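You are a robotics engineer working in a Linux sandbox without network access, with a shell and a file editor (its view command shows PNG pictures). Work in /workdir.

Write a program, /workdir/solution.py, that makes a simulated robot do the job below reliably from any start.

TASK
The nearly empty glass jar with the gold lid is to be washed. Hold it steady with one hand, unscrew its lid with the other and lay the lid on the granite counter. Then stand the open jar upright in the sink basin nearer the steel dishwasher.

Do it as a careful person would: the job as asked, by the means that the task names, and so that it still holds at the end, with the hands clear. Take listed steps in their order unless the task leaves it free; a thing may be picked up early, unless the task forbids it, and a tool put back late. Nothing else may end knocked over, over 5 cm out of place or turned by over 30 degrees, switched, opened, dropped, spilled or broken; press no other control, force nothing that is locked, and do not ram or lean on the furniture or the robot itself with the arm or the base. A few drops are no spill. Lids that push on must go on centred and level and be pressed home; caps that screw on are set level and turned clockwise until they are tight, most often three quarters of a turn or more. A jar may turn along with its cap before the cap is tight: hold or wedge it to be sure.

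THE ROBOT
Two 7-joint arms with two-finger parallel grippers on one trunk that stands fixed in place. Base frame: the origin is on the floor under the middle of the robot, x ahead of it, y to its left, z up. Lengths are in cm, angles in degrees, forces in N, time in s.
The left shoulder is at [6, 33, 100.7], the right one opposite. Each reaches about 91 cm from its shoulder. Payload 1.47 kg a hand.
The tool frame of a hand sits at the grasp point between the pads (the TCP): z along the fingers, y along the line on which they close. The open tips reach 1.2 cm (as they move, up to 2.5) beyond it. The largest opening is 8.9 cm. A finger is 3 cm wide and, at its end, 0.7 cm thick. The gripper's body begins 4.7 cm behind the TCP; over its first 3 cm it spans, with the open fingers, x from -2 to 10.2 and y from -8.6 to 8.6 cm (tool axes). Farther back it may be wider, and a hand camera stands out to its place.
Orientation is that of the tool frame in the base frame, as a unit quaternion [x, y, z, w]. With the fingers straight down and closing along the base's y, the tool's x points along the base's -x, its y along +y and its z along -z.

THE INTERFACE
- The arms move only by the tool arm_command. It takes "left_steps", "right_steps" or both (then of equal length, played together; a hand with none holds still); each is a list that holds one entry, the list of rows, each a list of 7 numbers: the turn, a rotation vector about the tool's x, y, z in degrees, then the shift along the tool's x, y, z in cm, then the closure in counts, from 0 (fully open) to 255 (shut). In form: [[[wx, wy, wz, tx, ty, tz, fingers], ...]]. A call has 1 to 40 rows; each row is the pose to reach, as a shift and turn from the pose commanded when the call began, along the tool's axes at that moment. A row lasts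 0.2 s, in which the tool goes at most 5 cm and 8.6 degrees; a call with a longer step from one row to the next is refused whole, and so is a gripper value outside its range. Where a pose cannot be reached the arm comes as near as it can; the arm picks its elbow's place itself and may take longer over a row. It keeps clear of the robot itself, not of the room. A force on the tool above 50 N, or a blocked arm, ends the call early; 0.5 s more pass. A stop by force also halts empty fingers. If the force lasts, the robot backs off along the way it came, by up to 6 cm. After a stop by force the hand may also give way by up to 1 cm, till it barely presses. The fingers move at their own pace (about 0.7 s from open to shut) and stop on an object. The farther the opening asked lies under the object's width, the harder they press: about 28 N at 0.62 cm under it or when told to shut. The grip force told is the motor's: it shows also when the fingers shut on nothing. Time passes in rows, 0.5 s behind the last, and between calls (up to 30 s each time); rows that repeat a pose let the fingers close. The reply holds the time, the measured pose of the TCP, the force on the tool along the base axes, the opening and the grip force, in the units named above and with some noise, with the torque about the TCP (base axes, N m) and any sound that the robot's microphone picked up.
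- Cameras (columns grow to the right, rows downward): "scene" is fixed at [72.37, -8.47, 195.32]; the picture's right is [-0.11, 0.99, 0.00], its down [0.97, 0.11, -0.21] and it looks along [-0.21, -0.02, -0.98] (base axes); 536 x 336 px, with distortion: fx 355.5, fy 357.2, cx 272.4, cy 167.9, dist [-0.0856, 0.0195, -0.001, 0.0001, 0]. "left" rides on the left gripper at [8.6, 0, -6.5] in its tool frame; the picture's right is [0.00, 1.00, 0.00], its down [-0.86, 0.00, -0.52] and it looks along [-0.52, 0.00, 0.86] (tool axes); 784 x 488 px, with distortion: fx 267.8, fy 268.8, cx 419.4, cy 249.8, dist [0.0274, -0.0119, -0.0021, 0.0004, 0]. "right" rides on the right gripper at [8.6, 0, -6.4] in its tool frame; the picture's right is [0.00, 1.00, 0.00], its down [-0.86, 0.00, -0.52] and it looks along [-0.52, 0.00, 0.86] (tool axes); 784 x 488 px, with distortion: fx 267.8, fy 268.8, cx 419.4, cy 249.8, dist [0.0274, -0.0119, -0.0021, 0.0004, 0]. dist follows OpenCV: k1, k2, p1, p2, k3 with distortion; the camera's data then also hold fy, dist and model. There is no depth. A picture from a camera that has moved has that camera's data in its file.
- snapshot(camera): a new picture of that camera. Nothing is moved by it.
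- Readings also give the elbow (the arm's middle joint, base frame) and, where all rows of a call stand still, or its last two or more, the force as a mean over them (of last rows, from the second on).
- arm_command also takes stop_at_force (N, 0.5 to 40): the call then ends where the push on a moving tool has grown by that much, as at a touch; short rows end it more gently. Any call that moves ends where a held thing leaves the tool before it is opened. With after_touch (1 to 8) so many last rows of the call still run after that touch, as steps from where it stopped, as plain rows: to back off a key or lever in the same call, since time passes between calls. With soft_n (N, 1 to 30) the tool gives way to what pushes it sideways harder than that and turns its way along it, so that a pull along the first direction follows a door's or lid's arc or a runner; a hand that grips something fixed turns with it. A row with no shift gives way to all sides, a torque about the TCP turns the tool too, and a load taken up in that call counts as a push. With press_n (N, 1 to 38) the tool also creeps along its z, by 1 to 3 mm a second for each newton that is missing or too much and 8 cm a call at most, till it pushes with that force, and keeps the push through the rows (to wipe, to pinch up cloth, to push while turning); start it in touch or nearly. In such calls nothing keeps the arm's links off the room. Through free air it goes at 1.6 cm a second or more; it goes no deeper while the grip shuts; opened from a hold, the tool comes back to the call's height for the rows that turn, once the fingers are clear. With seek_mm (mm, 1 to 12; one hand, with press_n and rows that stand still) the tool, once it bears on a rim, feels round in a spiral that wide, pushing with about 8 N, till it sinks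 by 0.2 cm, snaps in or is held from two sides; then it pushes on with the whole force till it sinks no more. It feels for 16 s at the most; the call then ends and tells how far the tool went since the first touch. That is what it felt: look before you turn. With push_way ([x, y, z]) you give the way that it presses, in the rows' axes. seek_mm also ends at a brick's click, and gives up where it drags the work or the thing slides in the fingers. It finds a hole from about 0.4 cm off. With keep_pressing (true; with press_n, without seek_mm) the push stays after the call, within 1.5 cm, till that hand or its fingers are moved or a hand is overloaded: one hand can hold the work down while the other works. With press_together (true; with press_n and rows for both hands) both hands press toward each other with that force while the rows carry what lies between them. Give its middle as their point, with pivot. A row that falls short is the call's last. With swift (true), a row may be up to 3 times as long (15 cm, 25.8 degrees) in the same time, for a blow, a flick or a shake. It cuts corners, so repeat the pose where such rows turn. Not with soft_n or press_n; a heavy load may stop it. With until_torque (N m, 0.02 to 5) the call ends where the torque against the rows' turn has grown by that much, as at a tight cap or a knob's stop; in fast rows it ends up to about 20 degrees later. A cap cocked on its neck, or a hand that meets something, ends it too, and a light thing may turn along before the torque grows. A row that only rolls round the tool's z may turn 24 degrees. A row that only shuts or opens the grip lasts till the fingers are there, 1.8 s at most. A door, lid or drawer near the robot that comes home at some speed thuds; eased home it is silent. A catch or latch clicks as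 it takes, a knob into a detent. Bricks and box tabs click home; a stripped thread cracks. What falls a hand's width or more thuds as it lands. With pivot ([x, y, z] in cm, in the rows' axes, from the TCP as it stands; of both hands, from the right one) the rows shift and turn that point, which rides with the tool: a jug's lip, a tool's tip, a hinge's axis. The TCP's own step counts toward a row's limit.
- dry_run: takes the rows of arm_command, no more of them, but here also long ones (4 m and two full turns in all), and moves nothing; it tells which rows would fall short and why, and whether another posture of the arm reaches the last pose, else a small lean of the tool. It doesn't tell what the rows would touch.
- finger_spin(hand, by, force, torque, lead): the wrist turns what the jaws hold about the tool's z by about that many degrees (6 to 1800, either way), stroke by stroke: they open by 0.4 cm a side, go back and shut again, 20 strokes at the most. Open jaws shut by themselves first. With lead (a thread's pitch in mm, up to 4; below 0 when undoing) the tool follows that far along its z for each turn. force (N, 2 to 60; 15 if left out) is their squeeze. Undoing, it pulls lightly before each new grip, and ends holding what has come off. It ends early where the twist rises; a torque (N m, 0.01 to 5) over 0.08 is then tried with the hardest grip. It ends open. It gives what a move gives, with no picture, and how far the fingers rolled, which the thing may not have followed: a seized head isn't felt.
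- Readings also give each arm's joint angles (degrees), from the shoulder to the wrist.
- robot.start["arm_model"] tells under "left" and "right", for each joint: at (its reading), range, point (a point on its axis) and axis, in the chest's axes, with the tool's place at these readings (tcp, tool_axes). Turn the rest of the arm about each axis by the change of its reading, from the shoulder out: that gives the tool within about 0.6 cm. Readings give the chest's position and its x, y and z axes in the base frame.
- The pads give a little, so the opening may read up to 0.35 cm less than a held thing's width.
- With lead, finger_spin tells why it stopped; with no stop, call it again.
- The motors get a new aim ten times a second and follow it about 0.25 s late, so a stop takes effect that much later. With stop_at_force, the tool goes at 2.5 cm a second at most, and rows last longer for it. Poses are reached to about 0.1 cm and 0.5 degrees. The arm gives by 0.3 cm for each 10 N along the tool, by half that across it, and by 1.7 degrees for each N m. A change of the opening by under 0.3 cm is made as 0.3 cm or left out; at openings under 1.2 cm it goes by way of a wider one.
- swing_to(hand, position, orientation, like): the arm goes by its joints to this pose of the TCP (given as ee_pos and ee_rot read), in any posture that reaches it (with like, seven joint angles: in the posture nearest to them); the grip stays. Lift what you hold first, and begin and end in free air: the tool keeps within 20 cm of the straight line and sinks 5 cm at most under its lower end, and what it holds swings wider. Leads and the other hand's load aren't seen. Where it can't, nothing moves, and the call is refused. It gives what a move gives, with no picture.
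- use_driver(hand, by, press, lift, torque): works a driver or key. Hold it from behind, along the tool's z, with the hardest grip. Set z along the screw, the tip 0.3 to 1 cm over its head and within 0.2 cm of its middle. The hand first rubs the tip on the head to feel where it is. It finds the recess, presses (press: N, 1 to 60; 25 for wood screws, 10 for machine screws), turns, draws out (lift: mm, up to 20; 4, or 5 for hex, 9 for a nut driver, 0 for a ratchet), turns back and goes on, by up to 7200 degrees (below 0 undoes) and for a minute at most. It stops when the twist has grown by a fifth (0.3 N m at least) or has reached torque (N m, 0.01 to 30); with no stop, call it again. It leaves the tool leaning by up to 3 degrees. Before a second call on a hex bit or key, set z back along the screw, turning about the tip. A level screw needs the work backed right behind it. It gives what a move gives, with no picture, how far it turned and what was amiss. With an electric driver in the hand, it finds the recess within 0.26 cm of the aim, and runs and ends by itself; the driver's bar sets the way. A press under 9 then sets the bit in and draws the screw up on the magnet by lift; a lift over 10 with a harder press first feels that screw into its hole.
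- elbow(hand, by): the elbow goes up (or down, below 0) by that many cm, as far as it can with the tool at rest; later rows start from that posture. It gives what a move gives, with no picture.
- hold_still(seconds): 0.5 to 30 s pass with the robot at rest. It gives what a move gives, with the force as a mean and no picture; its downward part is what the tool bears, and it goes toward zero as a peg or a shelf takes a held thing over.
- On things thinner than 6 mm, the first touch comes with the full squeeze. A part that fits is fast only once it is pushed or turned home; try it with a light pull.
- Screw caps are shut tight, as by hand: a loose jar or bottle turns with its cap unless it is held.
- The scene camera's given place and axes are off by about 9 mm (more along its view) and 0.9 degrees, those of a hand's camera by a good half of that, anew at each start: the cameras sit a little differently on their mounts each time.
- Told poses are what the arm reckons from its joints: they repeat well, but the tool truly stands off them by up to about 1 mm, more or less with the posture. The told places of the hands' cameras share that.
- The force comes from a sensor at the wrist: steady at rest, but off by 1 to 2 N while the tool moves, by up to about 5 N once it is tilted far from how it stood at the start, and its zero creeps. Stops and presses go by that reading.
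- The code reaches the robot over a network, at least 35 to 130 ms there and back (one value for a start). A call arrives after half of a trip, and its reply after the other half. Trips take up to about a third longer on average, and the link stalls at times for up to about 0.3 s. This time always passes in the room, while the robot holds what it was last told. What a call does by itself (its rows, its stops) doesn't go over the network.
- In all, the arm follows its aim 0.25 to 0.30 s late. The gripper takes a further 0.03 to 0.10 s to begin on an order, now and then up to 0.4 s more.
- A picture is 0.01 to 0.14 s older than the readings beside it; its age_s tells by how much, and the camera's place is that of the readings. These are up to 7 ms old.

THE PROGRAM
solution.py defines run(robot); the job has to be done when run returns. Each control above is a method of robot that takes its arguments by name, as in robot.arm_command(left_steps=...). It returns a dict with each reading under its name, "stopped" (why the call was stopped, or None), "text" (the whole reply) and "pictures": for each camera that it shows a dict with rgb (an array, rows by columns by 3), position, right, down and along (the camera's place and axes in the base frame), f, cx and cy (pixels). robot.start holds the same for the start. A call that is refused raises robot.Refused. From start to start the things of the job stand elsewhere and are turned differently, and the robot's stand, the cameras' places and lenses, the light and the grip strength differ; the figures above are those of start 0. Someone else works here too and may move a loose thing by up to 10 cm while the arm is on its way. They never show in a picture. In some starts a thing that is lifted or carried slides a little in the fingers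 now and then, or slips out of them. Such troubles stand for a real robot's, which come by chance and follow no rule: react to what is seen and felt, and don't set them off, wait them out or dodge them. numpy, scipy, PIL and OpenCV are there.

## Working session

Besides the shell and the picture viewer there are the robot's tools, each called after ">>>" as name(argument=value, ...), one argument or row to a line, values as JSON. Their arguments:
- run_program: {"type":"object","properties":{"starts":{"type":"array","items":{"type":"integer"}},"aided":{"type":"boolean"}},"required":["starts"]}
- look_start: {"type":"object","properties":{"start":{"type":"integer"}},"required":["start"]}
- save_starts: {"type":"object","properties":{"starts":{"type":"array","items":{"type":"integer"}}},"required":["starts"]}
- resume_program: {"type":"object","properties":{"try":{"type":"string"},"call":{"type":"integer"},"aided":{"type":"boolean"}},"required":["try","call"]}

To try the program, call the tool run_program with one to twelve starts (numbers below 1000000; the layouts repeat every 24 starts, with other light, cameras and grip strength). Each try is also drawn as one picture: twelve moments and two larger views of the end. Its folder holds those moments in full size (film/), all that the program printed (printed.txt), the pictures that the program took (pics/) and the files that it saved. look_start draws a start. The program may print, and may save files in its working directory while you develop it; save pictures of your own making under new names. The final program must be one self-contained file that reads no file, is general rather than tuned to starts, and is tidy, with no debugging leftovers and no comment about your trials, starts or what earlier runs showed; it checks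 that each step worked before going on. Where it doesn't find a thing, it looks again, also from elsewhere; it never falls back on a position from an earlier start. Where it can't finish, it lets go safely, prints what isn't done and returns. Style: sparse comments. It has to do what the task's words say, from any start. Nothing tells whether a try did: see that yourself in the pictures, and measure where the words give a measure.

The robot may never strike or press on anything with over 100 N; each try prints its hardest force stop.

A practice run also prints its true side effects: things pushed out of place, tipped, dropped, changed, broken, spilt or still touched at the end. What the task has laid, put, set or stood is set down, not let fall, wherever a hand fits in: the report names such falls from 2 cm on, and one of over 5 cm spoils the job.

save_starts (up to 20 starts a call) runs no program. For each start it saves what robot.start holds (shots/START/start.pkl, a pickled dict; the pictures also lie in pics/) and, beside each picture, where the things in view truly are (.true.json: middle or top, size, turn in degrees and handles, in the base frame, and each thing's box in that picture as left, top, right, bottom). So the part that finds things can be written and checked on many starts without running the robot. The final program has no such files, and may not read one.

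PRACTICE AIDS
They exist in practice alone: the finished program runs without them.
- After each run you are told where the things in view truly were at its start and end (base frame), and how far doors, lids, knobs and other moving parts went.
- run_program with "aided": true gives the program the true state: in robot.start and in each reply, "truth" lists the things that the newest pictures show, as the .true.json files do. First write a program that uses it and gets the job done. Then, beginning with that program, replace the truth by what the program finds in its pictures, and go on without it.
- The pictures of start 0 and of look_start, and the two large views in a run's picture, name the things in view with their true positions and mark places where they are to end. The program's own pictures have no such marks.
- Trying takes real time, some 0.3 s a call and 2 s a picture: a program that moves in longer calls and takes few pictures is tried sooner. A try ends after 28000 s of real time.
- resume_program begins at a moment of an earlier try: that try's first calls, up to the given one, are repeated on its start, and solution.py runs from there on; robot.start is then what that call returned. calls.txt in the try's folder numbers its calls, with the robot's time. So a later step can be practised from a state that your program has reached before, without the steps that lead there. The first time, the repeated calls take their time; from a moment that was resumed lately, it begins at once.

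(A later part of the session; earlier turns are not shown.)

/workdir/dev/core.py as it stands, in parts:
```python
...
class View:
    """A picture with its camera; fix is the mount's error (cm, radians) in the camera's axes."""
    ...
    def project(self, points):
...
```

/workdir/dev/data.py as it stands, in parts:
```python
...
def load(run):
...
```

```bash
cd /workdir && sed -n 420,1000p dev/core.py
```

```text
        (origin, start), width = self.aim, self.opening
        twist = np.zeros(3) if turn is None else (start.inv() * turn).as_rotvec()
        legs = int(np.linalg.norm(position - origin) / 6) + 1
        for share in np.arange(1, legs + 1) / legs:
            arrived = self.move(origin + (position - origin) * share, start * Rotation.from_rotvec(twist * share), 2)
            if not (arrived and self.holds(width)):
                return False
        return True

    def set_down(self, lowest):
        """Lowers the load until two gentle stops agree, then opens; tells whether it was set down."""
        last = np.inf
        while self.loaded and last - self.position[2] > 0.3:
            last = self.position[2]
            if self.move(at_height(self.aim[0], lowest), step=0.25, stop_at_force=4):
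                break
        borne = self.loaded and self.position[2] > lowest + 0.2
        self.release()
        return borne


# ---------------------------------------------------------------- the job

class Job:
    def __init__(self, robot):
        readings = dict(robot.start)
        self.left, self.right = Arm(robot, "left", readings), Arm(robot, "right", readings)
        self.front_views = [View(side, robot.start["pictures"][side]) for side in LOOKOUTS]
        self.views = []
        self.counter = USUAL_COUNTER_HEIGHT
        self.edge = self.sink = self.worktop = self.basin = self.work = self.goal = self.jar = None
        self.opened = False

    def look_around(self, arm, shift):
        arm.rise(self.counter + CLEAR_HEIGHT)
        views = []
        for position, heading, pitch in LOOKOUTS[arm.side]:
            arm.travel(position + shift, frame(heading, pitch))
            views.append(arm.look())
        return views

    def park(self):
        position, heading, pitch = LOOKOUTS["left"][-1]
        self.left.travel(position + LOOKOUT_SHIFTS[0], frame(heading, pitch))

    def watch(self):
        """Puts the right camera where it sees the work spot and the counter beside it."""
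        position, turn = self.work + [-2, -16, 21], frame(25, 60)
        if np.linalg.norm(self.right.aim[0] - position) > 0.5:
            self.right.rise(self.counter + CLEAR_HEIGHT)
            self.right.travel(at_height(position, self.counter + SWING_HEIGHT), turn)
            self.right.go(position, turn)

    def survey(self):
        for shift in LOOKOUT_SHIFTS:
            if self.views:
                self.left.travel(FRONTS_LOOKOUT + shift * [0, 1, 1], frame(180, 90))
                self.front_views.append(self.left.look())
            self.views += self.look_around(self.right, shift) + self.look_around(self.left, shift)
            if self.map_kitchen():
                self.jar = self.jar_in(self.views, self.worktop)
                return
        raise Trouble("the counter, the sink and the dishwasher were not all found")

    def map_kitchen(self):
        found = calibrate([view.fixed(NO_FIXES) for view in self.front_views + self.views])
        if found is None:
            return False
        self.counter, fixes = found
        self.left.fix, self.right.fix = fixes["left"], fixes["right"]
        self.views = [view.fixed(fixes) for view in self.views]
        self.edge = find_edge(self.views, self.counter)
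        if self.edge is None:
            return False
        self.sink = find_sink(self.views, self.edge, self.counter)
        dishwasher = find_dishwasher(self.front_views, self.edge, self.counter)
        if self.sink is None or dishwasher is None:
            return False
        front, right, left = self.sink
        divider = (right + left) / 2
        self.basin = (front + 5, front + 48) + ((right, divider) if dishwasher < divider else (divider, left))
        drain = find_drain(self.views, self.basin, self.counter)
        if drain is None:
            return False
        # The drain would swallow the jar's foot, and things hang over the divider.
        self.goal = drain + [-6, 8 * np.sign(drain[1] - divider), 0]
        self.worktop = (self.edge - 3, self.edge + 52, right - 75, right + 4)
        self.work = np.array([self.edge + 7.5, right - 9, self.counter])
        return True

    def jar_in(self, views, box):
        """The foot of the upright jar on the counter, known by its lid or, once open, by its neck."""
        if self.opened:
            return find_open_jar(views, [(box, self.counter)])
        lid = find_lid(views, box, self.counter + JAR_HEIGHT)
        return None if lid is None else at_height(lid, self.counter)

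    def search(self):
        for shift in LOOKOUT_SHIFTS:
            jar = self.jar_in(self.look_around(self.right, shift), self.worktop)
            if jar is not None:
                return jar
        raise Trouble("the jar is not to be seen standing upright")

    def jar_stays(self):
        """Looks at the jar again and tells whether it still stands where it was."""
        before, jar = self.jar, self.jar_in([self.right.look()], around(self.jar, 15))
        self.jar = self.search() if jar is None else jar
        return jar is not None and distance(jar, before) < 1

    def hold_jar(self):
        if self.jar is None:
            self.jar = self.search()
        for _ in range(10):
            if distance(self.jar, self.work) > 1.5:
                self.fetch()
            elif self.steady():
                return
        raise Trouble("the jar could not be got hold of")

    def fetch(self):
        """Brings the jar to the work spot with the right hand."""
        arm = self.right
        arm.line_up(self.jar, 28)
        for back, up in ((10, CLEAR_HEIGHT), (7, 11.5)):
            arm.go(*arm.facing(self.jar, back, up, 28))
            if not self.jar_stays():
                arm.rise(self.counter + CLEAR_HEIGHT)
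                return
        arm.go(*arm.facing(self.jar, 0.5, GRIP_HEIGHT, 28), step=1.5)
        if arm.grasp(JAR_WIDTH):
            if arm.carry(arm.aim[0] + UP * 1.5):
                arm.carry(*arm.facing(self.work, 0.5, GRIP_HEIGHT + 1.5, 28))
            arm.set_down(self.counter + GRIP_HEIGHT - 1)
            self.jar = at_height(arm.facing(arm.position, -0.5, 0, 0)[0], self.counter)
        arm.go(arm.facing(arm.aim[0], 7, 1, 0)[0], step=2)
        arm.rise(self.counter + CLEAR_HEIGHT)

    def steady(self):
        """Takes the jar from the side with the left hand while the right camera watches."""
        arm, way_back = self.left, []
        self.watch()
        arm.line_up(self.jar, 25)
        for back, up, pitch, step in ((11, CLEAR_HEIGHT, 25, 3.5), (8, 6.5, 3, 3), (0.5, 6.5, 3, 1.5)):
            if not self.jar_stays():
                break
            way_back.append(arm.aim)
            arm.go(*arm.facing(self.jar, back, up, pitch), step=step)
        else:
            if arm.grasp(JAR_WIDTH):
                return True
        for pose in reversed(way_back):
            arm.go(*pose, step=2.5)
        self.park()
        return False

    def take_lid_off(self):
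        laid = False
        for _ in range(6):
            self.watch()
            view = self.right.look()
            jar = self.jar_in([view], around(self.jar, 7))
            if jar is not None:
                self.jar = jar
                taken = self.unscrew()
            else:
                lid = self.loose_lid(view)
                if laid or distance(lid, self.jar) < 11 or lid[1] > self.jar[1] - 5:
                    self.opened = True
                    return
                taken = self.pick_up(lid)
            laid = taken and self.lay_lid(view)
        raise Trouble("the lid did not come off and stay on the counter")

    def unscrew(self):
        """Turns the lid anticlockwise stroke by stroke until it lifts off."""
        arm = self.right
        heading = bearing(self.left.shoulder, self.jar)
        start, end = frame(heading - 40, 90), frame(heading + 40, 90)
        seat = self.jar + UP * (JAR_HEIGHT + 0.55)
        arm.go(seat + UP * 10, start)
        arm.go(seat + UP * 3.5)
        if not arm.move(seat, step=0.5, stop_at_force=8):
            return False
        for stroke in range(1, 9):
            if not self.left.holds(JAR_WIDTH):
                raise Trouble("the left hand has lost the jar")
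            if not arm.grasp(2 * LID_RADIUS):
                return False
            if stroke <= 4:
                seat = seat + UP * 0.07
            arm.go(seat, end)
            if stroke >= 4:
                if arm.move(seat + UP * 3, step=0.25, stop_at_force=5) and arm.holds(2 * LID_RADIUS):
                    return True
                if not arm.holds(2 * LID_RADIUS):
                    arm.release()
                    return False
                arm.move(seat, step=0.25, stop_at_force=8)
            arm.release(AJAR)
            arm.go(seat, start)
        arm.release()
        return False

    def loose_lid(self, view):
        """Finds the lid lying on the counter."""
        top = self.counter + LID_HEIGHT
        lid = find_lid([view], self.worktop, top)
        for shift in LOOKOUT_SHIFTS:
            if lid is None:
                lid = find_lid(self.look_around(self.right, shift), self.worktop, top)
        if lid is None:
            raise Trouble("the lid is neither on the jar nor to be seen on the counter")
        return lid

    def pick_up(self, lid):
        arm = self.right
        arm.go(lid + UP * CLEAR_HEIGHT, frame(np.clip(bearing(self.jar, lid), -85, -5), 90))
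        arm.go(lid + UP * 4)
        arm.move(lid + UP * 0.8, step=0.25, stop_at_force=5)
        return arm.grasp(2 * LID_RADIUS) and arm.carry(arm.aim[0] + UP * 2)

    def lay_lid(self, view):
        """Lays the held lid on bare granite, clear of the jar and of the edge."""
        arm = self.right
        plane = grid((self.edge, self.edge + 26, self.jar[1] - 32, self.jar[1]), self.counter, 0.25)
        room = ndimage.distance_transform_edt(np.pad(granite(self.views + [view], plane, 0.25), 1))[1:-1, 1:-1] * 0.25
        fit = np.minimum(room, 6) * 5 - distance(plane, self.jar + [6, -14, 0])
        spot = plane[peak(np.where(plane[..., 1] < self.jar[1] - 13.5, fit, -np.inf))]
        if arm.carry(at_height(spot, arm.aim[0][2])):
            arm.carry(spot + UP * (LID_HEIGHT + 2.5))
        return arm.set_down(self.counter + 0.5)

    def stand_in_sink(self):
        arm = self.left
        if arm.loaded:
            arm.release()
            arm.go(*arm.facing(self.jar, 1.5, 9, 10), step=1)
            arm.go(*arm.facing(self.jar, 1, 11, 62), step=1)
        else:
            arm.line_up(at_height(self.jar, self.counter), 62)
        for _ in range(8):
            self.jar = self.open_jar()
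            if self.jar[2] < self.counter - 1:
                return
            if distance(self.jar, arm.shoulder) > STEEP_REACH:
                self.park()
                self.fetch()
                self.watch()
                arm.line_up(self.jar, 62)
            elif self.take_from_above():
                self.carry_to_sink()
        raise Trouble("the jar could not be carried to the sink")

    def open_jar(self):
        """Finds the open jar standing on the counter or in the basin."""
        arm, near = self.left, at_height(self.jar, self.counter)
        beyond = max(distance(near, arm.shoulder) - STEEP_REACH + 1, 0)
        for back, up, pitch in ((2, 14, 62), (8, 20, 50), (14, 24, 40)):
            arm.go(*arm.facing(near, back + beyond, up, pitch), step=2.5)
            jar = find_open_jar([arm.look()], [(around(near, 14), self.counter), (self.basin, self.goal[2])])
            if jar is not None:
                return jar
        self.park()
        jar = self.search()
        self.watch()
        arm.line_up(jar, 62)
        return jar

    def take_from_above(self):
        arm = self.left
        arm.go(*arm.facing(self.jar, 0.8, 13.5, 62))
        arm.move(*arm.facing(self.jar, 0.3, GRIP_HEIGHT, 62), step=0.5, stop_at_force=6)
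        return arm.position[2] < self.counter + GRIP_HEIGHT + 1.5 and arm.grasp(JAR_WIDTH)

    def carry_to_sink(self):
        """Carries the jar over the rim and sets it down; if it slips over the counter, sets it down there."""
        arm, above = self.left, at_height(self.goal, self.counter)
        there = arm.carry(arm.aim[0] + UP * 3) and arm.carry(*arm.facing(above, 0.3, GRIP_HEIGHT + 3, 62))
        margin = 4
        if not there and arm.loaded and arm.position[1] > self.sink[1] - JAR_WIDTH / 2:
            # Caught by its neck with no counter left under it, the jar goes on, hanging lower.
            there = arm.carry(arm.aim[0] + UP * 3) and arm.carry(*arm.facing(above, 0.3, GRIP_HEIGHT + 6, 62))
            margin = 8
        if there:
            arm.carry(*arm.facing(self.goal, 0.3, GRIP_HEIGHT + margin, 62))
        arm.set_down((self.goal[2] if there else self.counter) + GRIP_HEIGHT - 3)
        self.jar = arm.position

    def let_go(self):
        """Sets down whatever is held and lifts both hands clear."""
        for arm in (self.right, self.left):
            try:
                arm.set_down(self.counter - 12)
                arm.rise(self.counter + CLEAR_HEIGHT)
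            except (Trouble, arm.robot.Refused) as trouble:
                print(f"The {arm.side} hand is not clear: {trouble}.")


def run(robot):
    job = Job(robot)
    for _ in range(3):
        try:
            if job.work is None:
                job.survey()
            if not job.opened:
                job.hold_jar()
                job.take_lid_off()
            job.stand_in_sink()
        except (Trouble, robot.Refused) as trouble:
            print(f"Letting go: {trouble}.")
            job.let_go()
        else:
            print("Done: the lid lies on the counter and the open jar stands in the basin.")
            return
    if not job.opened:
        print("Not done: unscrewing the lid and laying it on the counter.")
    print("Not done: standing the open jar in the basin nearer the dishwasher.")
```

```bash
cd /workdir && cat dev/wrap.py dev/tr.sh dev/mont.py dev/data.py; ls runs dev
```

```text
_run = run
def run(robot):
    import json, inspect
    out = open('trace.txt', 'w'); LOG = [dict(tag='start', truth=robot.start.get('truth', []))]; n = [0]
    class Proxy:
        start, Refused = robot.start, robot.Refused
        def __getattr__(self, name):
            def call(**k):
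                try: r = getattr(robot, name)(**k); n[0] += 1
                except robot.Refused as e: print('REFUSED', name, e, file=out, flush=True); raise
                fr = [f for f in inspect.stack(0)[1:] if f.function not in ('run', 'play', 'move', 'go', 'fingers', '<module>')][:3]
                tag = '<'.join(f.function for f in fr if f.filename == fr[0].filename)
                T = ' '.join('%s%s%s' % (t['name'][-3], [round(x, 1) for x in t['centre']], t.get('tilt') or '') for t in r.get('truth', []) if t['name'] in ('lid', 'apple butter jar'))
                if name == 'snapshot':
                    LOG.append(dict(tag=tag, cam=k['camera'], truth=r.get('truth', []), pos=list(r['pictures'][k['camera']]['position'])))
                    print(n[0], tag, k['camera'][0], T, file=out, flush=True)
                else:
                    h = k.get('hand') or ('left' if 'left_steps' in k else 'right')
                    snd = [l[:400] for l in r['text'].split('\n') if any(w in l for w in ('sound', 'hear', 'short', 'thud'))]
                    print(n[0], tag, h[0], r['time'], [round(x, 1) for x in r[h + '_ee_pos']], 'F', r[h + '_force'], r[h + '_opening'], T, (r['stopped'] or '').split('): ')[-1][:45].replace('the force on the tool changed by as much as w', 'TOUCH'), *snd, 'q', [round(x) for x in r[h + '_joint angles']], file=out, flush=True)
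                return r
            return call
    try: _run(Proxy())
    finally: json.dump(LOG, open('log.json', 'w'))
#!/bin/bash
sed "s/, /,/g" $1 | cut -c1-${2:-190}
import sys,cv2,numpy as np
out=sys.argv[1];cols=int(sys.argv[2]);sc=float(sys.argv[3]);ims=[]
for f in sys.argv[4:]:
    im=cv2.imread(f);im=cv2.resize(im,(int(784*sc),int(488*sc)),interpolation=cv2.INTER_AREA);cv2.putText(im,'/'.join(f.split('/')[-3::2]),(3,14),0,.5,(0,255,0),1);ims.append(im)
while len(ims)%cols: ims.append(ims[0]*0)
cv2.imwrite(out,np.vstack([np.hstack(ims[i:i+cols]) for i in range(0,len(ims),cols)]))
import json,glob,os,cv2,numpy as np,pickle
def load(run):
    log=json.load(open(run+'/log.json'));out=[]
    files=sorted(glob.glob(run+'/pics/*.png'));st=[f for f in files if os.path.basename(f).startswith('000')];rest=[f for f in files if f not in st]
    def pic(f):
        p=json.load(open(f[:-4]+'.json'));p={k:(np.array(v) if isinstance(v,list) else v) for k,v in p.items()};p['rgb']=cv2.imread(f)[:,:,::-1].copy();return p
    def T(t): return {x['name']:x for x in t}
    for f in st: out.append(dict(tag='start',cam=f[:-4].split('_')[-1],truth=T(log[0]['truth']),pic=pic(f),file=f))
    for l,f in zip(log[1:],rest):
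        p=pic(f);assert np.allclose(p['position'],l['pos'],atol=.02),(f,l['tag'])
        out.append(dict(tag=l['tag'],cam=l['cam'],truth=T(l['truth']),pic=p,file=f))
    return out
def lid_of(d):
    T=d['truth']
    if 'lid' in T: return np.array(T['lid']['centre'])+[0,0,.72]
    return np.array(T['apple butter jar']['centre'])+[0,0,6.0]
dev:
aided.py
base.py
core.py
crops.py
data.py
e1.py
e2.py
e3.py
e4.py
e5.py
e6.py
kin.py
m.png
mont.py
o.png
ortho.py
reach.py
scenes0.png
scenes1.png
summ.py
t1.py
t2.py
t3.py
t4.py
t5.py
t6.py
t7.py
tr.sh
vis.py
wrap.py

runs:
003_start0
004_start0
005_start0
006_start0
007_start0
008_start0
009_start0
010_start0
011_start0
012_start1
012_start11
012_start12
012_start2
012_start21
012_start5
013_start10
013_start11
013_start3
013_start4
013_start6
013_start7
013_start8
013_start9
014_start24
014_start25
014_start26
014_start27
014_start28
014_start29
014_start30
014_start31
014_start32
014_start33
014_start34
014_start35
015_start37
015_start38
015_start39
016_start37
017_start36
017_start37
017_start38
017_start40
017_start41
017_start42
017_start43
017_start44
```

```bash
cd /workdir && bash dev/tr.sh runs/017_start41/trace.txt 210 | sed -n 60,100p; cat runs/017_start41/printed.txt | tail -20
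```

```text
60 carry<lay_lid<take_lid_off r 95.4 [63.6,-38.9,101.0] F [-0.1,-0.1,0.1] 6.08 j[57.7,-24.7,97.2] l[63.5,-39.0,100.0]  q [-26,22,26,83,-10,77,9]
61 carry<lay_lid<take_lid_off r 96.8 [63.7,-38.8,95.3] F [-0.1,-0.5,0.1] 6.08 j[57.7,-24.7,97.2] l[63.5,-38.9,94.3]  q [-26,24,25,91,-11,68,9]
62 set_down<lay_lid<take_lid_off r 99.5 [63.7,-38.8,93.6] F [0.2,-0.2,0.4] 6.08 j[57.7,-24.7,97.2] l[63.6,-38.9,92.6] TOUCH q [-26,24,25,92,-11,66,9]
63 set_down<lay_lid<take_lid_off r 100.7 [63.7,-38.8,93.6] F [0.1,0.2,0.4] 6.08 j[57.7,-24.7,97.2] l[63.6,-38.9,92.6] TOUCH q [-26,24,25,92,-11,66,9]
64 release<set_down<lay_lid r 101.9 [63.7,-38.8,93.6] F [0.1,-0.3,0.0] 8.87 j[57.7,-24.7,97.2] l[63.6,-38.9,92.2]  q [-26,24,25,92,-11,66,9]
65 rise<watch<take_lid_off r 103.5 [63.6,-38.8,107.3] F [0.1,-0.1,-0.1] 8.87 j[57.7,-24.7,97.2] l[63.6,-38.9,92.2]  q [-23,23,24,71,-9,88,8]
66 travel<watch<take_lid_off r 105.4 [63.6,-38.9,117.2] F [0.5,-0.2,-0.1] 8.87 j[57.7,-24.7,97.2] l[63.6,-38.9,92.2]  q [-11,39,16,26,-11,115,6]
67 travel<watch<take_lid_off r 107.8 [55.7,-40.5,117.3] F [-0.1,-0.3,0.1] 8.87 j[57.7,-24.7,97.2] l[63.6,-38.9,92.2]  q [-18,-12,2,106,22,65,-48]
68 watch<take_lid_off r 109.0 [55.6,-40.5,112.3] F [0.3,-0.1,0.0] 8.87 j[57.7,-24.7,97.2] l[63.6,-38.9,92.2]  q [-18,-13,2,115,24,57,-50]
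69 look<take_lid_off r j[57.7,-24.7,97.2] l[63.6,-38.9,92.2]
70 release<stand_in_sink l 110.5 [57.3,-24.3,97.8] F [-1.6,-0.2,1.2] 8.87 j[57.7,-24.7,97.1] l[63.6,-38.9,92.2]  q [48,51,1,95,0,-52,-1]
71 stand_in_sink l 111.9 [56.8,-23.7,100.3] F [-1.8,-0.3,1.0] 8.87 j[57.7,-24.7,97.1] l[63.6,-38.9,92.2]  q [48,41,1,101,1,-42,-1]
72 stand_in_sink l 114.3 [57.1,-24.1,102.3] F [-0.8,-0.4,0.2] 8.87 j[57.7,-24.7,97.1] l[63.6,-38.9,92.2]  q [49,41,-2,60,1,51,0]
73 open_jar<stand_in_sink l 115.5 [56.4,-23.4,105.3] F [-0.9,-0.2,0.1] 8.87 j[57.7,-24.7,97.1] l[63.6,-38.9,92.2]  q [49,38,-2,59,1,54,0]
74 look<open_jar<stand_in_sink l j[57.7,-24.7,97.1] l[63.6,-38.9,92.2]
75 take_from_above<stand_in_sink l 116.7 [57.1,-24.2,104.8] F [-1.0,-0.2,0.4] 8.87 j[57.7,-24.7,97.1] l[63.6,-38.9,92.2]  q [49,42,-2,54,1,56,0]
76 take_from_above<stand_in_sink l 119.7 [57.5,-24.6,99.3] F [-0.8,0.1,0.4] 8.87 j[57.7,-24.7,97.1] l[63.6,-38.9,92.2]  q [49,43,-1,61,1,48,0]
77 grasp<take_from_above<stand_in_sink l 120.9 [57.5,-24.6,99.3] F [-0.7,0.5,0.5] 7.04 j[57.7,-24.8,97.2] l[63.6,-38.9,92.2]  q [49,43,-1,61,1,48,0]
78 carry<carry_to_sink<stand_in_sink l 122.2 [57.5,-24.6,102.3] F [-0.9,-0.2,-1.2] 7.04 j[57.7,-24.8,100.1] l[63.6,-38.9,92.2]  q [49,43,-1,56,0,53,0]
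79 carry<carry_to_sink<stand_in_sink l 123.6 [60.4,-20.6,102.3] F [-1.0,-0.3,-1.7] 7.04 j[60.7,-20.7,100.1] l[63.6,-38.9,92.2]  q [46,40,-2,61,1,51,0]
80 carry<carry_to_sink<stand_in_sink l 125.3 [63.2,-17.0,103.5] F [-1.6,-0.6,1.7] 0.0 j[65.4,-19.5,97.8]37 l[63.6,-38.9,92.2] the held thing left the tool; the commanded p q [42,38,-2,63,2,50,-1]
81 release<set_down<carry_to_sink l 126.7 [63.2,-16.9,103.4] F [-1.2,0.0,0.3] 8.87 j[69.6,-22.0,95.1]90 l[63.6,-38.9,92.2]  q [42,38,-2,63,2,50,-1]
82 open_jar<stand_in_sink l 127.9 [61.8,-15.6,105.2] F [-1.1,-0.2,0.2] 8.87 j[69.6,-22.0,95.1]90 l[63.6,-38.9,92.2]  q [43,34,-2,67,2,51,-1]
83 look<open_jar<stand_in_sink l j[69.6,-22.0,95.1]90 l[63.6,-38.9,92.2]
84 open_jar<stand_in_sink l 129.7 [57.3,-11.7,111.2] F [-1.1,-0.4,0.3] 8.87 j[69.6,-22.0,95.1]90 l[63.6,-38.9,92.2]  q [43,12,-2,95,1,32,-1]
85 look<open_jar<stand_in_sink l j[69.6,-22.0,95.1]90 l[63.6,-38.9,92.2]
86 open_jar<stand_in_sink l 131.3 [52.7,-7.8,115.2] F [-1.3,-0.3,0.5] 8.87 j[69.6,-22.0,95.1]90 l[63.6,-38.9,92.2]  q [43,-4,-2,114,-1,19,0]
87 look<open_jar<stand_in_sink l j[69.6,-22.0,95.1]90 l[63.6,-38.9,92.2]
88 travel<park<open_jar l 132.7 [51.2,-6.4,118.9] F [-1.3,-0.3,0.7] 8.87 j[69.6,-22.0,95.1]90 l[63.6,-38.9,92.2]  q [43,-8,-2,113,-1,25,0]
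89 travel<park<open_jar l 134.8 [52.1,17.9,119.0] F [-1.4,-0.5,0.5] 8.87 j[69.6,-22.0,95.1]90 l[63.6,-38.9,92.2]  q [22,-30,-2,132,-17,30,21]
90 travel<look_around<search r 136.0 [55.6,-40.5,117.0] F [0.3,0.0,0.2] 8.87 j[69.6,-22.0,95.1]90 l[63.6,-38.9,92.2]  q [-18,-13,1,107,22,64,-48]
91 travel<look_around<search r 137.5 [56.0,-30.0,117.0] F [-0.1,-0.1,-0.3] 8.87 j[69.6,-22.0,95.1]90 l[63.6,-38.9,92.2]  q [16,-5,-26,97,32,79,-79]
92 look<look_around<search r j[69.6,-22.0,95.1]90 l[63.6,-38.9,92.2]
93 travel<look_around<search r 140.3 [52.0,-28.0,116.0] F [0.3,0.2,0.0] 8.87 j[69.6,-22.0,95.1]90 l[63.6,-38.9,92.2]  q [10,-36,-4,144,-23,19,24]
94 look<look_around<search r j[69.6,-22.0,95.1]90 l[63.6,-38.9,92.2]
95 travel<look_around<search r 143.6 [63.0,-42.0,119.0] F [0.1,-0.3,0.0] 8.87 j[69.6,-22.0,95.1]90 l[63.6,-38.9,92.2]  q [-35,21,17,62,29,94,-82]
96 look<look_around<search r j[69.6,-22.0,95.1]90 l[63.6,-38.9,92.2]
97 travel<look_around<search r 145.9 [59.0,-40.0,118.0] F [0.2,0.0,0.1] 8.87 j[69.6,-22.0,95.1]90 l[63.6,-38.9,92.2]  q [-8,-22,0,130,21,18,-25]
98 look<look_around<search r j[69.6,-22.0,95.1]90 l[63.6,-38.9,92.2]
99 travel<look_around<search r 148.3 [63.0,-20.0,120.0] F [0.0,0.0,0.1] 8.87 j[69.6,-22.0,95.1]90 l[63.6,-38.9,92.2]  q [-22,10,27,78,26,76,-64]
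100 look<look_around<search r j[69.6,-22.0,95.1]90 l[63.6,-38.9,92.2]
Letting go: the jar is not to be seen standing upright.
Letting go: the left hand could not get to [ 62. -16. 105.].
Letting go: the left hand could not get to [ 52.  -6. 117.].
Not done: standing the open jar in the basin nearer the dishwasher.
```

```bash
cd /workdir && bash dev/tr.sh runs/015_start39/trace.txt 200 | sed -n 74,92p; grep -n "left the tool" runs/*/trace.txt runs/*/printed.txt 2>/dev/null | cut -c1-260 | head; ls runs/017_start41 runs/017_start41/film; sed -n 78,82p runs/017_start41/calls.txt | cut -c1-400
```

```text
74 carry<carry_to_sink<stand_in_sink l 114.4 [57.4,-19.0,102.8] F [0.2,-0.3,2.1] 6.16 j[57.6,-19.2,97.2] l[63.4,-33.4,92.2] the held thing left the tool; the commanded p
75 set_down<carry_to_sink<stand_in_sink l 115.6 [57.4,-19.0,102.8] F [0.3,-0.6,0.6] 6.16 j[57.6,-19.2,97.2] l[63.4,-33.4,92.2] TOUCH
76 release<set_down<carry_to_sink l 116.7 [57.4,-19.0,102.8] F [-0.3,-0.5,-0.3] 8.88 j[57.6,-19.2,97.1] l[63.4,-33.4,92.2] 
77 open_jar<stand_in_sink l 117.9 [56.0,-17.5,105.6] F [-0.2,-0.5,-0.4] 8.88 j[57.6,-19.2,97.1] l[63.4,-33.4,92.2] 
78 look<open_jar<stand_in_sink l j[57.6,-19.2,97.1] l[63.4,-33.4,92.2]
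79 take_from_above<stand_in_sink l 119.1 [57.0,-18.7,105.2] F [-0.5,-0.4,-0.4] 8.88 j[57.6,-19.2,97.1] l[63.4,-33.4,92.2] 
80 take_from_above<stand_in_sink l 122.1 [57.4,-19.1,99.7] F [-0.4,-0.3,-0.3] 8.88 j[57.6,-19.2,97.1] l[63.4,-33.4,92.2] 
81 grasp<take_from_above<stand_in_sink l 123.8 [57.4,-19.0,99.7] F [-0.4,-0.3,-0.1] 6.92 j[57.6,-19.3,97.1] l[63.4,-33.4,92.2] 
82 carry<carry_to_sink<stand_in_sink l 125.1 [57.4,-19.1,102.6] F [-0.2,-0.5,-2.3] 6.92 j[57.6,-19.3,100.1] l[63.4,-33.4,92.2] 
83 carry<carry_to_sink<stand_in_sink l 126.5 [61.0,-14.3,102.7] F [-0.2,-0.5,-2.3] 6.92 j[61.2,-14.5,100.1] l[63.4,-33.4,92.2] 
84 carry<carry_to_sink<stand_in_sink l 127.9 [64.7,-9.6,102.7] F [-0.3,-0.4,-2.4] 6.92 j[64.9,-9.8,100.1] l[63.4,-33.4,92.2] 
85 carry<carry_to_sink<stand_in_sink l 129.5 [68.3,-4.8,102.6] F [0.0,-0.3,-2.5] 6.92 j[68.5,-5.0,100.1] l[63.4,-33.4,92.2] 
86 carry<carry_to_sink<stand_in_sink l 130.9 [71.8,-0.2,102.7] F [-0.3,-0.4,-2.3] 6.92 j[72.0,-0.3,100.1] l[63.4,-33.4,92.2] 
87 carry<carry_to_sink<stand_in_sink l 132.3 [75.4,4.6,102.7] F [-0.3,-0.4,-2.6] 6.92 j[75.7,4.4,100.2] l[63.4,-33.4,92.2] 
88 carry<carry_to_sink<stand_in_sink l 133.8 [75.4,4.6,97.4] F [-0.2,-0.2,-2.4] 6.92 j[75.7,4.5,94.8] l[63.4,-33.4,92.2] 
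89 carry<carry_to_sink<stand_in_sink l 135.2 [75.5,4.6,92.0] F [-0.4,-0.4,-2.2] 6.92 j[75.7,4.5,89.5] l[63.4,-33.4,92.2] 
90 carry<carry_to_sink<stand_in_sink l 136.6 [75.4,4.6,86.7] F [-0.3,-0.3,-2.4] 6.92 j[75.6,4.5,84.1] l[63.4,-33.4,92.2] 
91 set_down<carry_to_sink<stand_in_sink l 140.8 [75.4,4.6,83.0] F [-0.4,-0.4,-1.8] 6.92 j[75.7,4.5,80.2]1 l[63.4,-33.4,92.2] TOUCH
92 set_down<carry_to_sink<stand_in_sink l 142.0 [75.4,4.6,83.0] F [0.0,-0.7,-0.1] 6.92 j[75.7,4.5,80.2]1 l[63.4,-33.4,92.2] TOUCH
runs/013_start11/trace.txt:54:jar l 107.3 [58.43, -14.34, 103.52] F [0.0, -0.1, 0.7] Mz 0.02 5.6 27.9 [('jar', [58.6, -14.5, 97.2], 0), ('lid', [64.5, -28.7, 92.2], 0)] stopped in row 3 (left hand): the held thing left the tool; the commanded pose is now the m
runs/013_start4/trace.txt:40:jar l 74.7 [58.39, -19.38, 103.61] F [0.5, -0.2, 1.6] Mz -0.07 5.59 27.7 [('jar', [56.5, -17.6, 97.2], 2), ('lid', [56.6, -17.5, 102.6], 2)] stopped in row 3 (left hand): the held thing left the tool; the commanded pose is now the 
runs/015_start39/trace.txt:74:74 carry<carry_to_sink<stand_in_sink l 114.4 [57.4, -19.0, 102.8] F [0.2, -0.3, 2.1] 6.16 j[57.6, -19.2, 97.2] l[63.4, -33.4, 92.2] the held thing left the tool; the commanded p
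runs/017_start41/trace.txt:80:80 carry<carry_to_sink<stand_in_sink l 125.3 [63.2, -17.0, 103.5] F [-1.6, -0.6, 1.7] 0.0 j[65.4, -19.5, 97.8]37 l[63.6, -38.9, 92.2] the held thing left the tool; the commanded p q [42, 38, -2, 63, 2, 50, -1]
runs/012_start11/printed.txt:17:grip r 36.3 [52.65, -21.64, 99.48] F [0.0, -0.1, -0.2] Mz 0.0 0.0 23.1 [('jar', [54.7, -16.1, 95.1], 90), ('lid', [56.8, -21.0, 95.1], 90)] stopped in row 1 (right hand): the held thing left the tool; the commanded pose is now t
runs/012_start11/printed.txt:26:above r 53.2 [52.54, -30.57, 113.48] F [0.0, 0.0, 0.5] Mz -0.03 8.87 0.0 [('jar', [63.4, -20.9, 95.0], 90), ('lid', [63.2, -26.1, 95.0], 90)] stopped (left hand): the held thing left the tool; the commanded pose is now the measu
runs/012_start11/printed.txt:43:jar l 83.1 [63.01, -20.54, 103.36] F [-0.2, -0.4, -0.1] Mz 0.03 0.0 23.0 [('jar', [62.9, -22.2, 95.1], 90), ('lid', [63.3, -27.4, 95.1], 90)] stopped in row 3 (left hand): the held thing left the tool; the commanded pose is now 
runs/017_start41:
calls.txt
film
film.png
log.json
pics
printed.txt
solution.py
trace.txt

runs/017_start41/film:
00_0s.png
01_13s.png
02_31s.png
03_42s.png
04_53s.png
05_71s.png
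06_84s.png
07_101s.png
08_114s.png
09_128s.png
10_151s.png
11_163s.png
78 122.2 s arm_command
79 123.6 s arm_command
80 125.3 s arm_command
81 126.7 s arm_command
82 127.9 s arm_command
```

```bash
cd /workdir && ls runs/017_start41/pics | grep png | tr '\n' ' '; python3 - <<'E'
import sys; sys.path.insert(0,'dev')
from data import load
import core, numpy as np, cv2
D=load('runs/017_start41')
ims=[]
for d in D:
    j=d['truth'].get('apple butter jar')
    if j and (j.get('tilt') or 0)>60:
        v=core.View(d['cam'],d['pic']); u=v.project(np.array(j['centre']))
        dist=np.linalg.norm(v.origin-j['centre']); r=int(268*10/dist)
        im=cv2.copyMakeBorder(d['pic']['rgb'],300,300,300,300,cv2.BORDER_CONSTANT)
        x,y=int(u[0])+300,int(u[1])+300
        if x<0: continue
        c=cv2.resize(im[y-r:y+r,x-r:x+r],(320,320),interpolation=cv2.INTER_CUBIC)[:,:,::-1].copy()
        cv2.putText(c,d['file'][-13:-4]+' %d'%dist,(3,14),0,.5,(0,255,0),1); ims.append(c); last=j
print(len(ims),last)
ims=ims[:12]
while len(ims)%4: ims.append(ims[0]*0)
cv2.imwrite('dev/m.png',np.vstack([np.hstack(ims[i:i+4]) for i in range(0,len(ims),4)]))
E
```

```text
000_left.png 000_right.png 000_scene.png 002_right.png 005_right.png 007_left.png 009_left.png 013_right.png 015_right.png 038_right.png 040_right.png 042_right.png 046_right.png 087_right.png 093_left.png 104_left.png 106_left.png 108_left.png 114_right.png 116_right.png 119_right.png 121_right.png 123_right.png 126_right.png 9 {'name': 'apple butter jar', 'centre': [69.6, -22.0, 95.1], 'size': [7.2, 7.2, 11.3], 'yaw': -124.0, 'tilt': 90, 'foot_top_z': [90.0, 100.2]}
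```

View /workdir/dev/m.png

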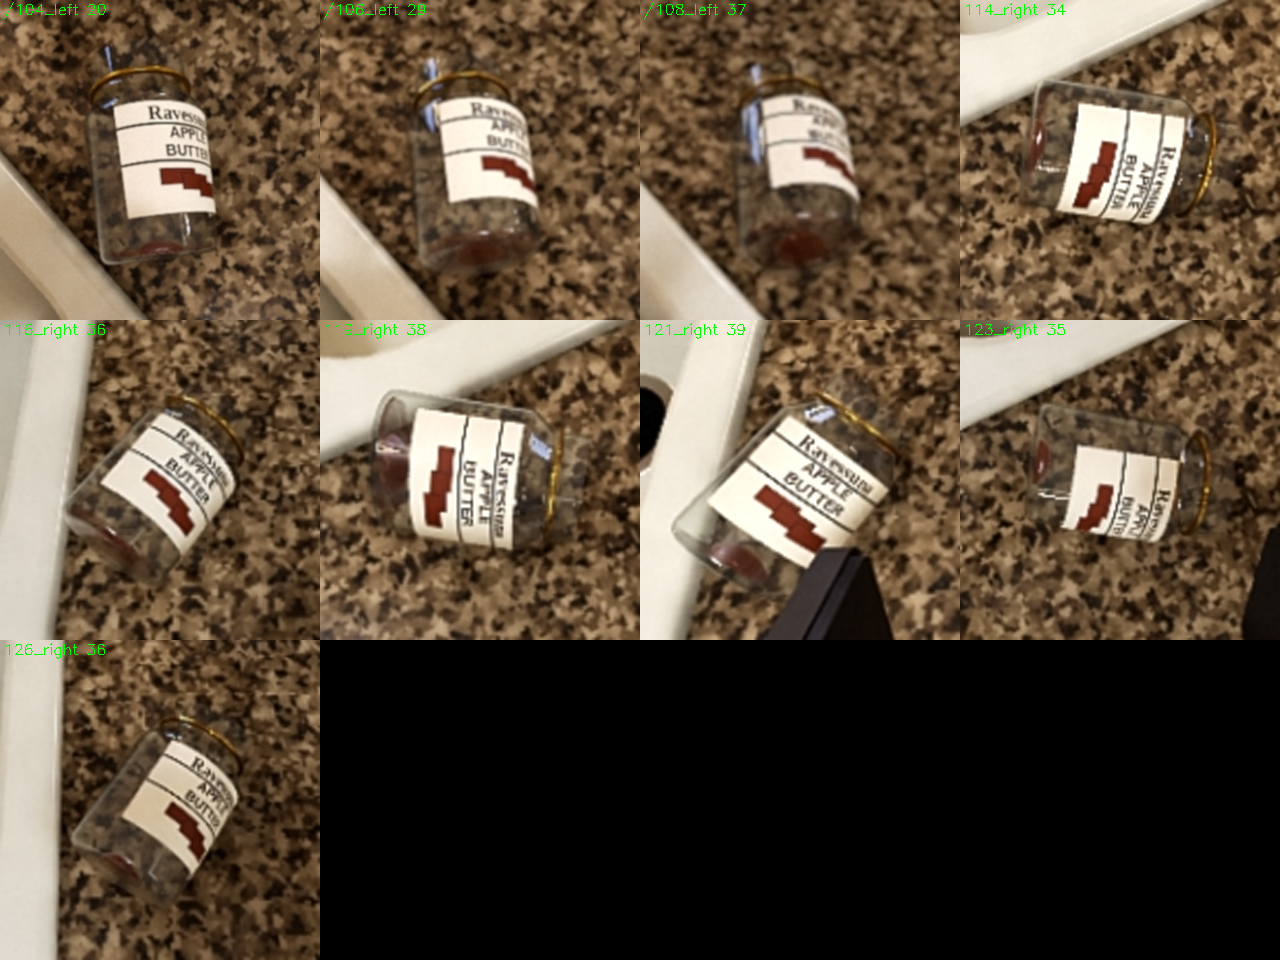

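```bash
cd /workdir && python3 - <<'E'
import glob,re,numpy as np
for f in sorted(glob.glob('runs/01[4-7]_*/trace.txt')):
    L=open(f).read().split('\n'); out=[]; prev={}
    for l in L:
        m=re.match(r'(\d+) (\S+) ([lr]) [\d.]+ \[.*?\] F \[(.*?)\] ([\d.]+)',l)
        if not m: continue
        tag,h=m[2],m[3]; F=[float(x) for x in m[4].split(',')]
        if tag.startswith('grasp') and ('fetch' in tag or 'take_from' in tag): tare=prev[h]; out.append('\n   %s g%.1f:'%(h,tare-F[2]))
        if tag.startswith('carry') and ('fetch' in tag or 'carry_to' in tag): out.append('%.1f'%(tare-F[2]))
        prev[h]=F[2]
    print(f[5:16],*out)
E
```

```text
015_start37 
   r g-2.5: 2.1 2.0 2.0 2.1
015_start38 
   r g0.1: 1.9 2.2 2.2 2.1
015_start39 
   r g0.0: 1.9 1.9 2.3 1.9 
   l g0.0: -2.3 
   l g-0.2: 2.0 2.0 2.1 2.2 2.0 2.3 2.1 1.9 2.1
016_start37 
   r g0.1: 1.9 1.8 1.6 1.7
017_start36 
   r g0.0: 2.0 2.1 1.6 1.7 1.8 1.8 
   l g0.0: 2.1 2.2 2.3 2.0 2.2 2.1 2.1 1.7 2.2 2.2
017_start37 
   r g0.0: 2.7 2.4 2.6 2.4 
   l g-2.2: 1.8 2.1 2.4 2.3 2.2 2.2 2.0 2.3 2.3 2.2
017_start38 
   r g0.0: 1.9 1.8 1.8 1.8 
   l g0.5: 2.4 2.8 2.7 2.4 2.6 2.6 2.5 2.7 2.6
017_start40 
   r g-0.1: 2.3 2.2 2.2 1.8 
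   l g-2.1: 2.2 2.0 1.9 2.0 2.0 1.8 1.9 1.9 2.1 1.9
017_start41 
   r g0.0: 2.1 2.0 2.1 2.1 2.2 2.0 
   l g-0.1: 1.6 2.1 -1.3
017_start42 
   r g0.1: 0.6 -1.5 -2.8 -3.1
017_start43 
   r g0.0: 2.2 2.0 1.9 2.3 2.1 2.5 1.9 
   l g0.1: -1.4 
   l g0.3: 2.3 2.1 2.3 2.2 2.3 2.4 2.2 2.3 2.5 2.1
017_start44 
   r g-2.1: 2.1 2.1 2.0 2.0 2.1 2.2 
   l g-0.4: 2.1 1.8 2.0 2.0 2.1 1.9 2.3 2.1 2.1 2.2
```

```bash
cd /workdir && bash dev/tr.sh runs/017_start42/trace.txt 170 | sed -n 15,26p; echo; bash dev/tr.sh runs/017_start43/trace.txt 170 | grep -A4 -m1 "^[0-9]* grasp<take_from"
```

```text
15 grasp<fetch<hold_jar r 19.3 [68.1,-27.0,99.4] F [0.2,0.3,-0.1] 6.91 j[68.8,-27.0,97.1] l[68.8,-27.0,102.4]  q [6,12,0,134,-1,-28,1]
16 carry<fetch<hold_jar r 20.4 [68.1,-27.0,101.0] F [0.2,0.1,-0.6] 6.91 j[69.5,-26.9,97.2] l[69.5,-26.9,102.4]  q [6,10,0,133,-1,-25,1]
17 carry<fetch<hold_jar r 21.8 [64.5,-24.6,101.0] F [0.0,-0.3,1.5] 6.91 j[65.9,-24.4,97.2] l[65.9,-24.4,102.4]  q [7,5,1,140,0,-27,0]
18 carry<fetch<hold_jar r 23.2 [60.9,-22.1,101.0] F [1.6,-0.3,2.8] 6.91 j[62.3,-21.8,97.2] l[62.2,-21.8,102.4]  q [8,0,2,147,-2,-29,2]
19 carry<fetch<hold_jar r 24.6 [57.2,-19.7,101.0] F [1.9,-0.7,3.1] 6.91 j[58.6,-19.3,97.2] l[58.6,-19.3,102.4]  q [10,-5,5,153,0,-30,0]
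20 set_down<fetch<hold_jar r 25.9 [57.2,-19.6,101.0] F [0.7,-0.5,2.1] 6.91 j[58.6,-19.3,97.2] l[58.6,-19.3,102.4] TOUCH q [10,-5,5,153,0,-30,0]
21 release<set_down<fetch r 27.0 [57.2,-19.6,101.0] F [0.2,0.2,-0.2] 8.9 j[58.6,-19.3,97.1] l[58.6,-19.3,102.4]  q [10,-6,5,152,0,-29,0]
22 fetch<hold_jar r 28.6 [50.4,-21.4,102.0] F [0.3,0.2,-0.1] 8.9 j[58.6,-19.3,97.1] l[58.6,-19.3,102.4]  q [11,-22,3,165,-3,-25,3]
23 rise<fetch<hold_jar r 29.8 [50.4,-21.4,107.5] F [0.1,0.1,-0.3] 8.9 j[58.6,-19.3,97.1] l[58.6,-19.3,102.4]  q [13,-31,0,161,-4,-12,4]
24 travel<watch<steady r 31.2 [50.5,-21.4,117.5] F [0.2,0.2,-0.3] 8.9 j[58.6,-19.3,97.1] l[58.6,-19.3,102.4]  q [16,-39,-2,149,-4,8,3]
25 travel<watch<steady r 33.1 [55.7,-35.5,117.4] F [0.2,-0.1,-0.1] 8.9 j[58.6,-19.3,97.1] l[58.6,-19.3,102.4]  q [-12,-15,2,108,19,62,-40]
26 watch<steady<hold_jar r 34.3 [55.7,-35.5,112.4] F [0.3,0.0,-0.2] 8.9 j[58.6,-19.3,97.1] l[58.6,-19.3,102.4]  q [-12,-16,2,117,21,54,-43]

78 grasp<take_from_above<stand_in_sink l 129.4 [57.5,-14.4,99.5] F [1.0,-0.2,0.1] 6.97 j[57.7,-14.6,97.1] l[63.6,-28.7,92.2]  q [43,25,0,89,0,37,0]
79 carry<carry_to_sink<stand_in_sink l 131.4 [57.5,-14.4,102.7] F [1.5,-0.6,1.6] 6.24 j[57.8,-14.8,97.2] l[63.6,-28.7,92.2]  q [42,24,0,85,0,42,0]
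80 set_down<carry_to_sink<stand_in_sink l 132.7 [57.5,-14.4,102.7] F [1.6,-0.6,1.3] 6.24 j[57.8,-14.8,97.2] l[63.6,-28.7,92.2] TOUCH q [42,24,0,86,0,42,0]
81 release<set_down<carry_to_sink l 134.0 [57.5,-14.4,102.7] F [1.0,-0.2,0.1] 8.88 j[57.8,-14.8,97.1] l[63.6,-28.7,92.2]  q [42,24,0,86,0,42,0]
82 open_jar<stand_in_sink l 135.2 [56.1,-13.1,105.5] F [0.9,0.0,0.1] 8.88 j[57.8,-14.8,97.1] l[63.6,-28.7,92.2]  q [42,19,0,88,0,44,0]
```

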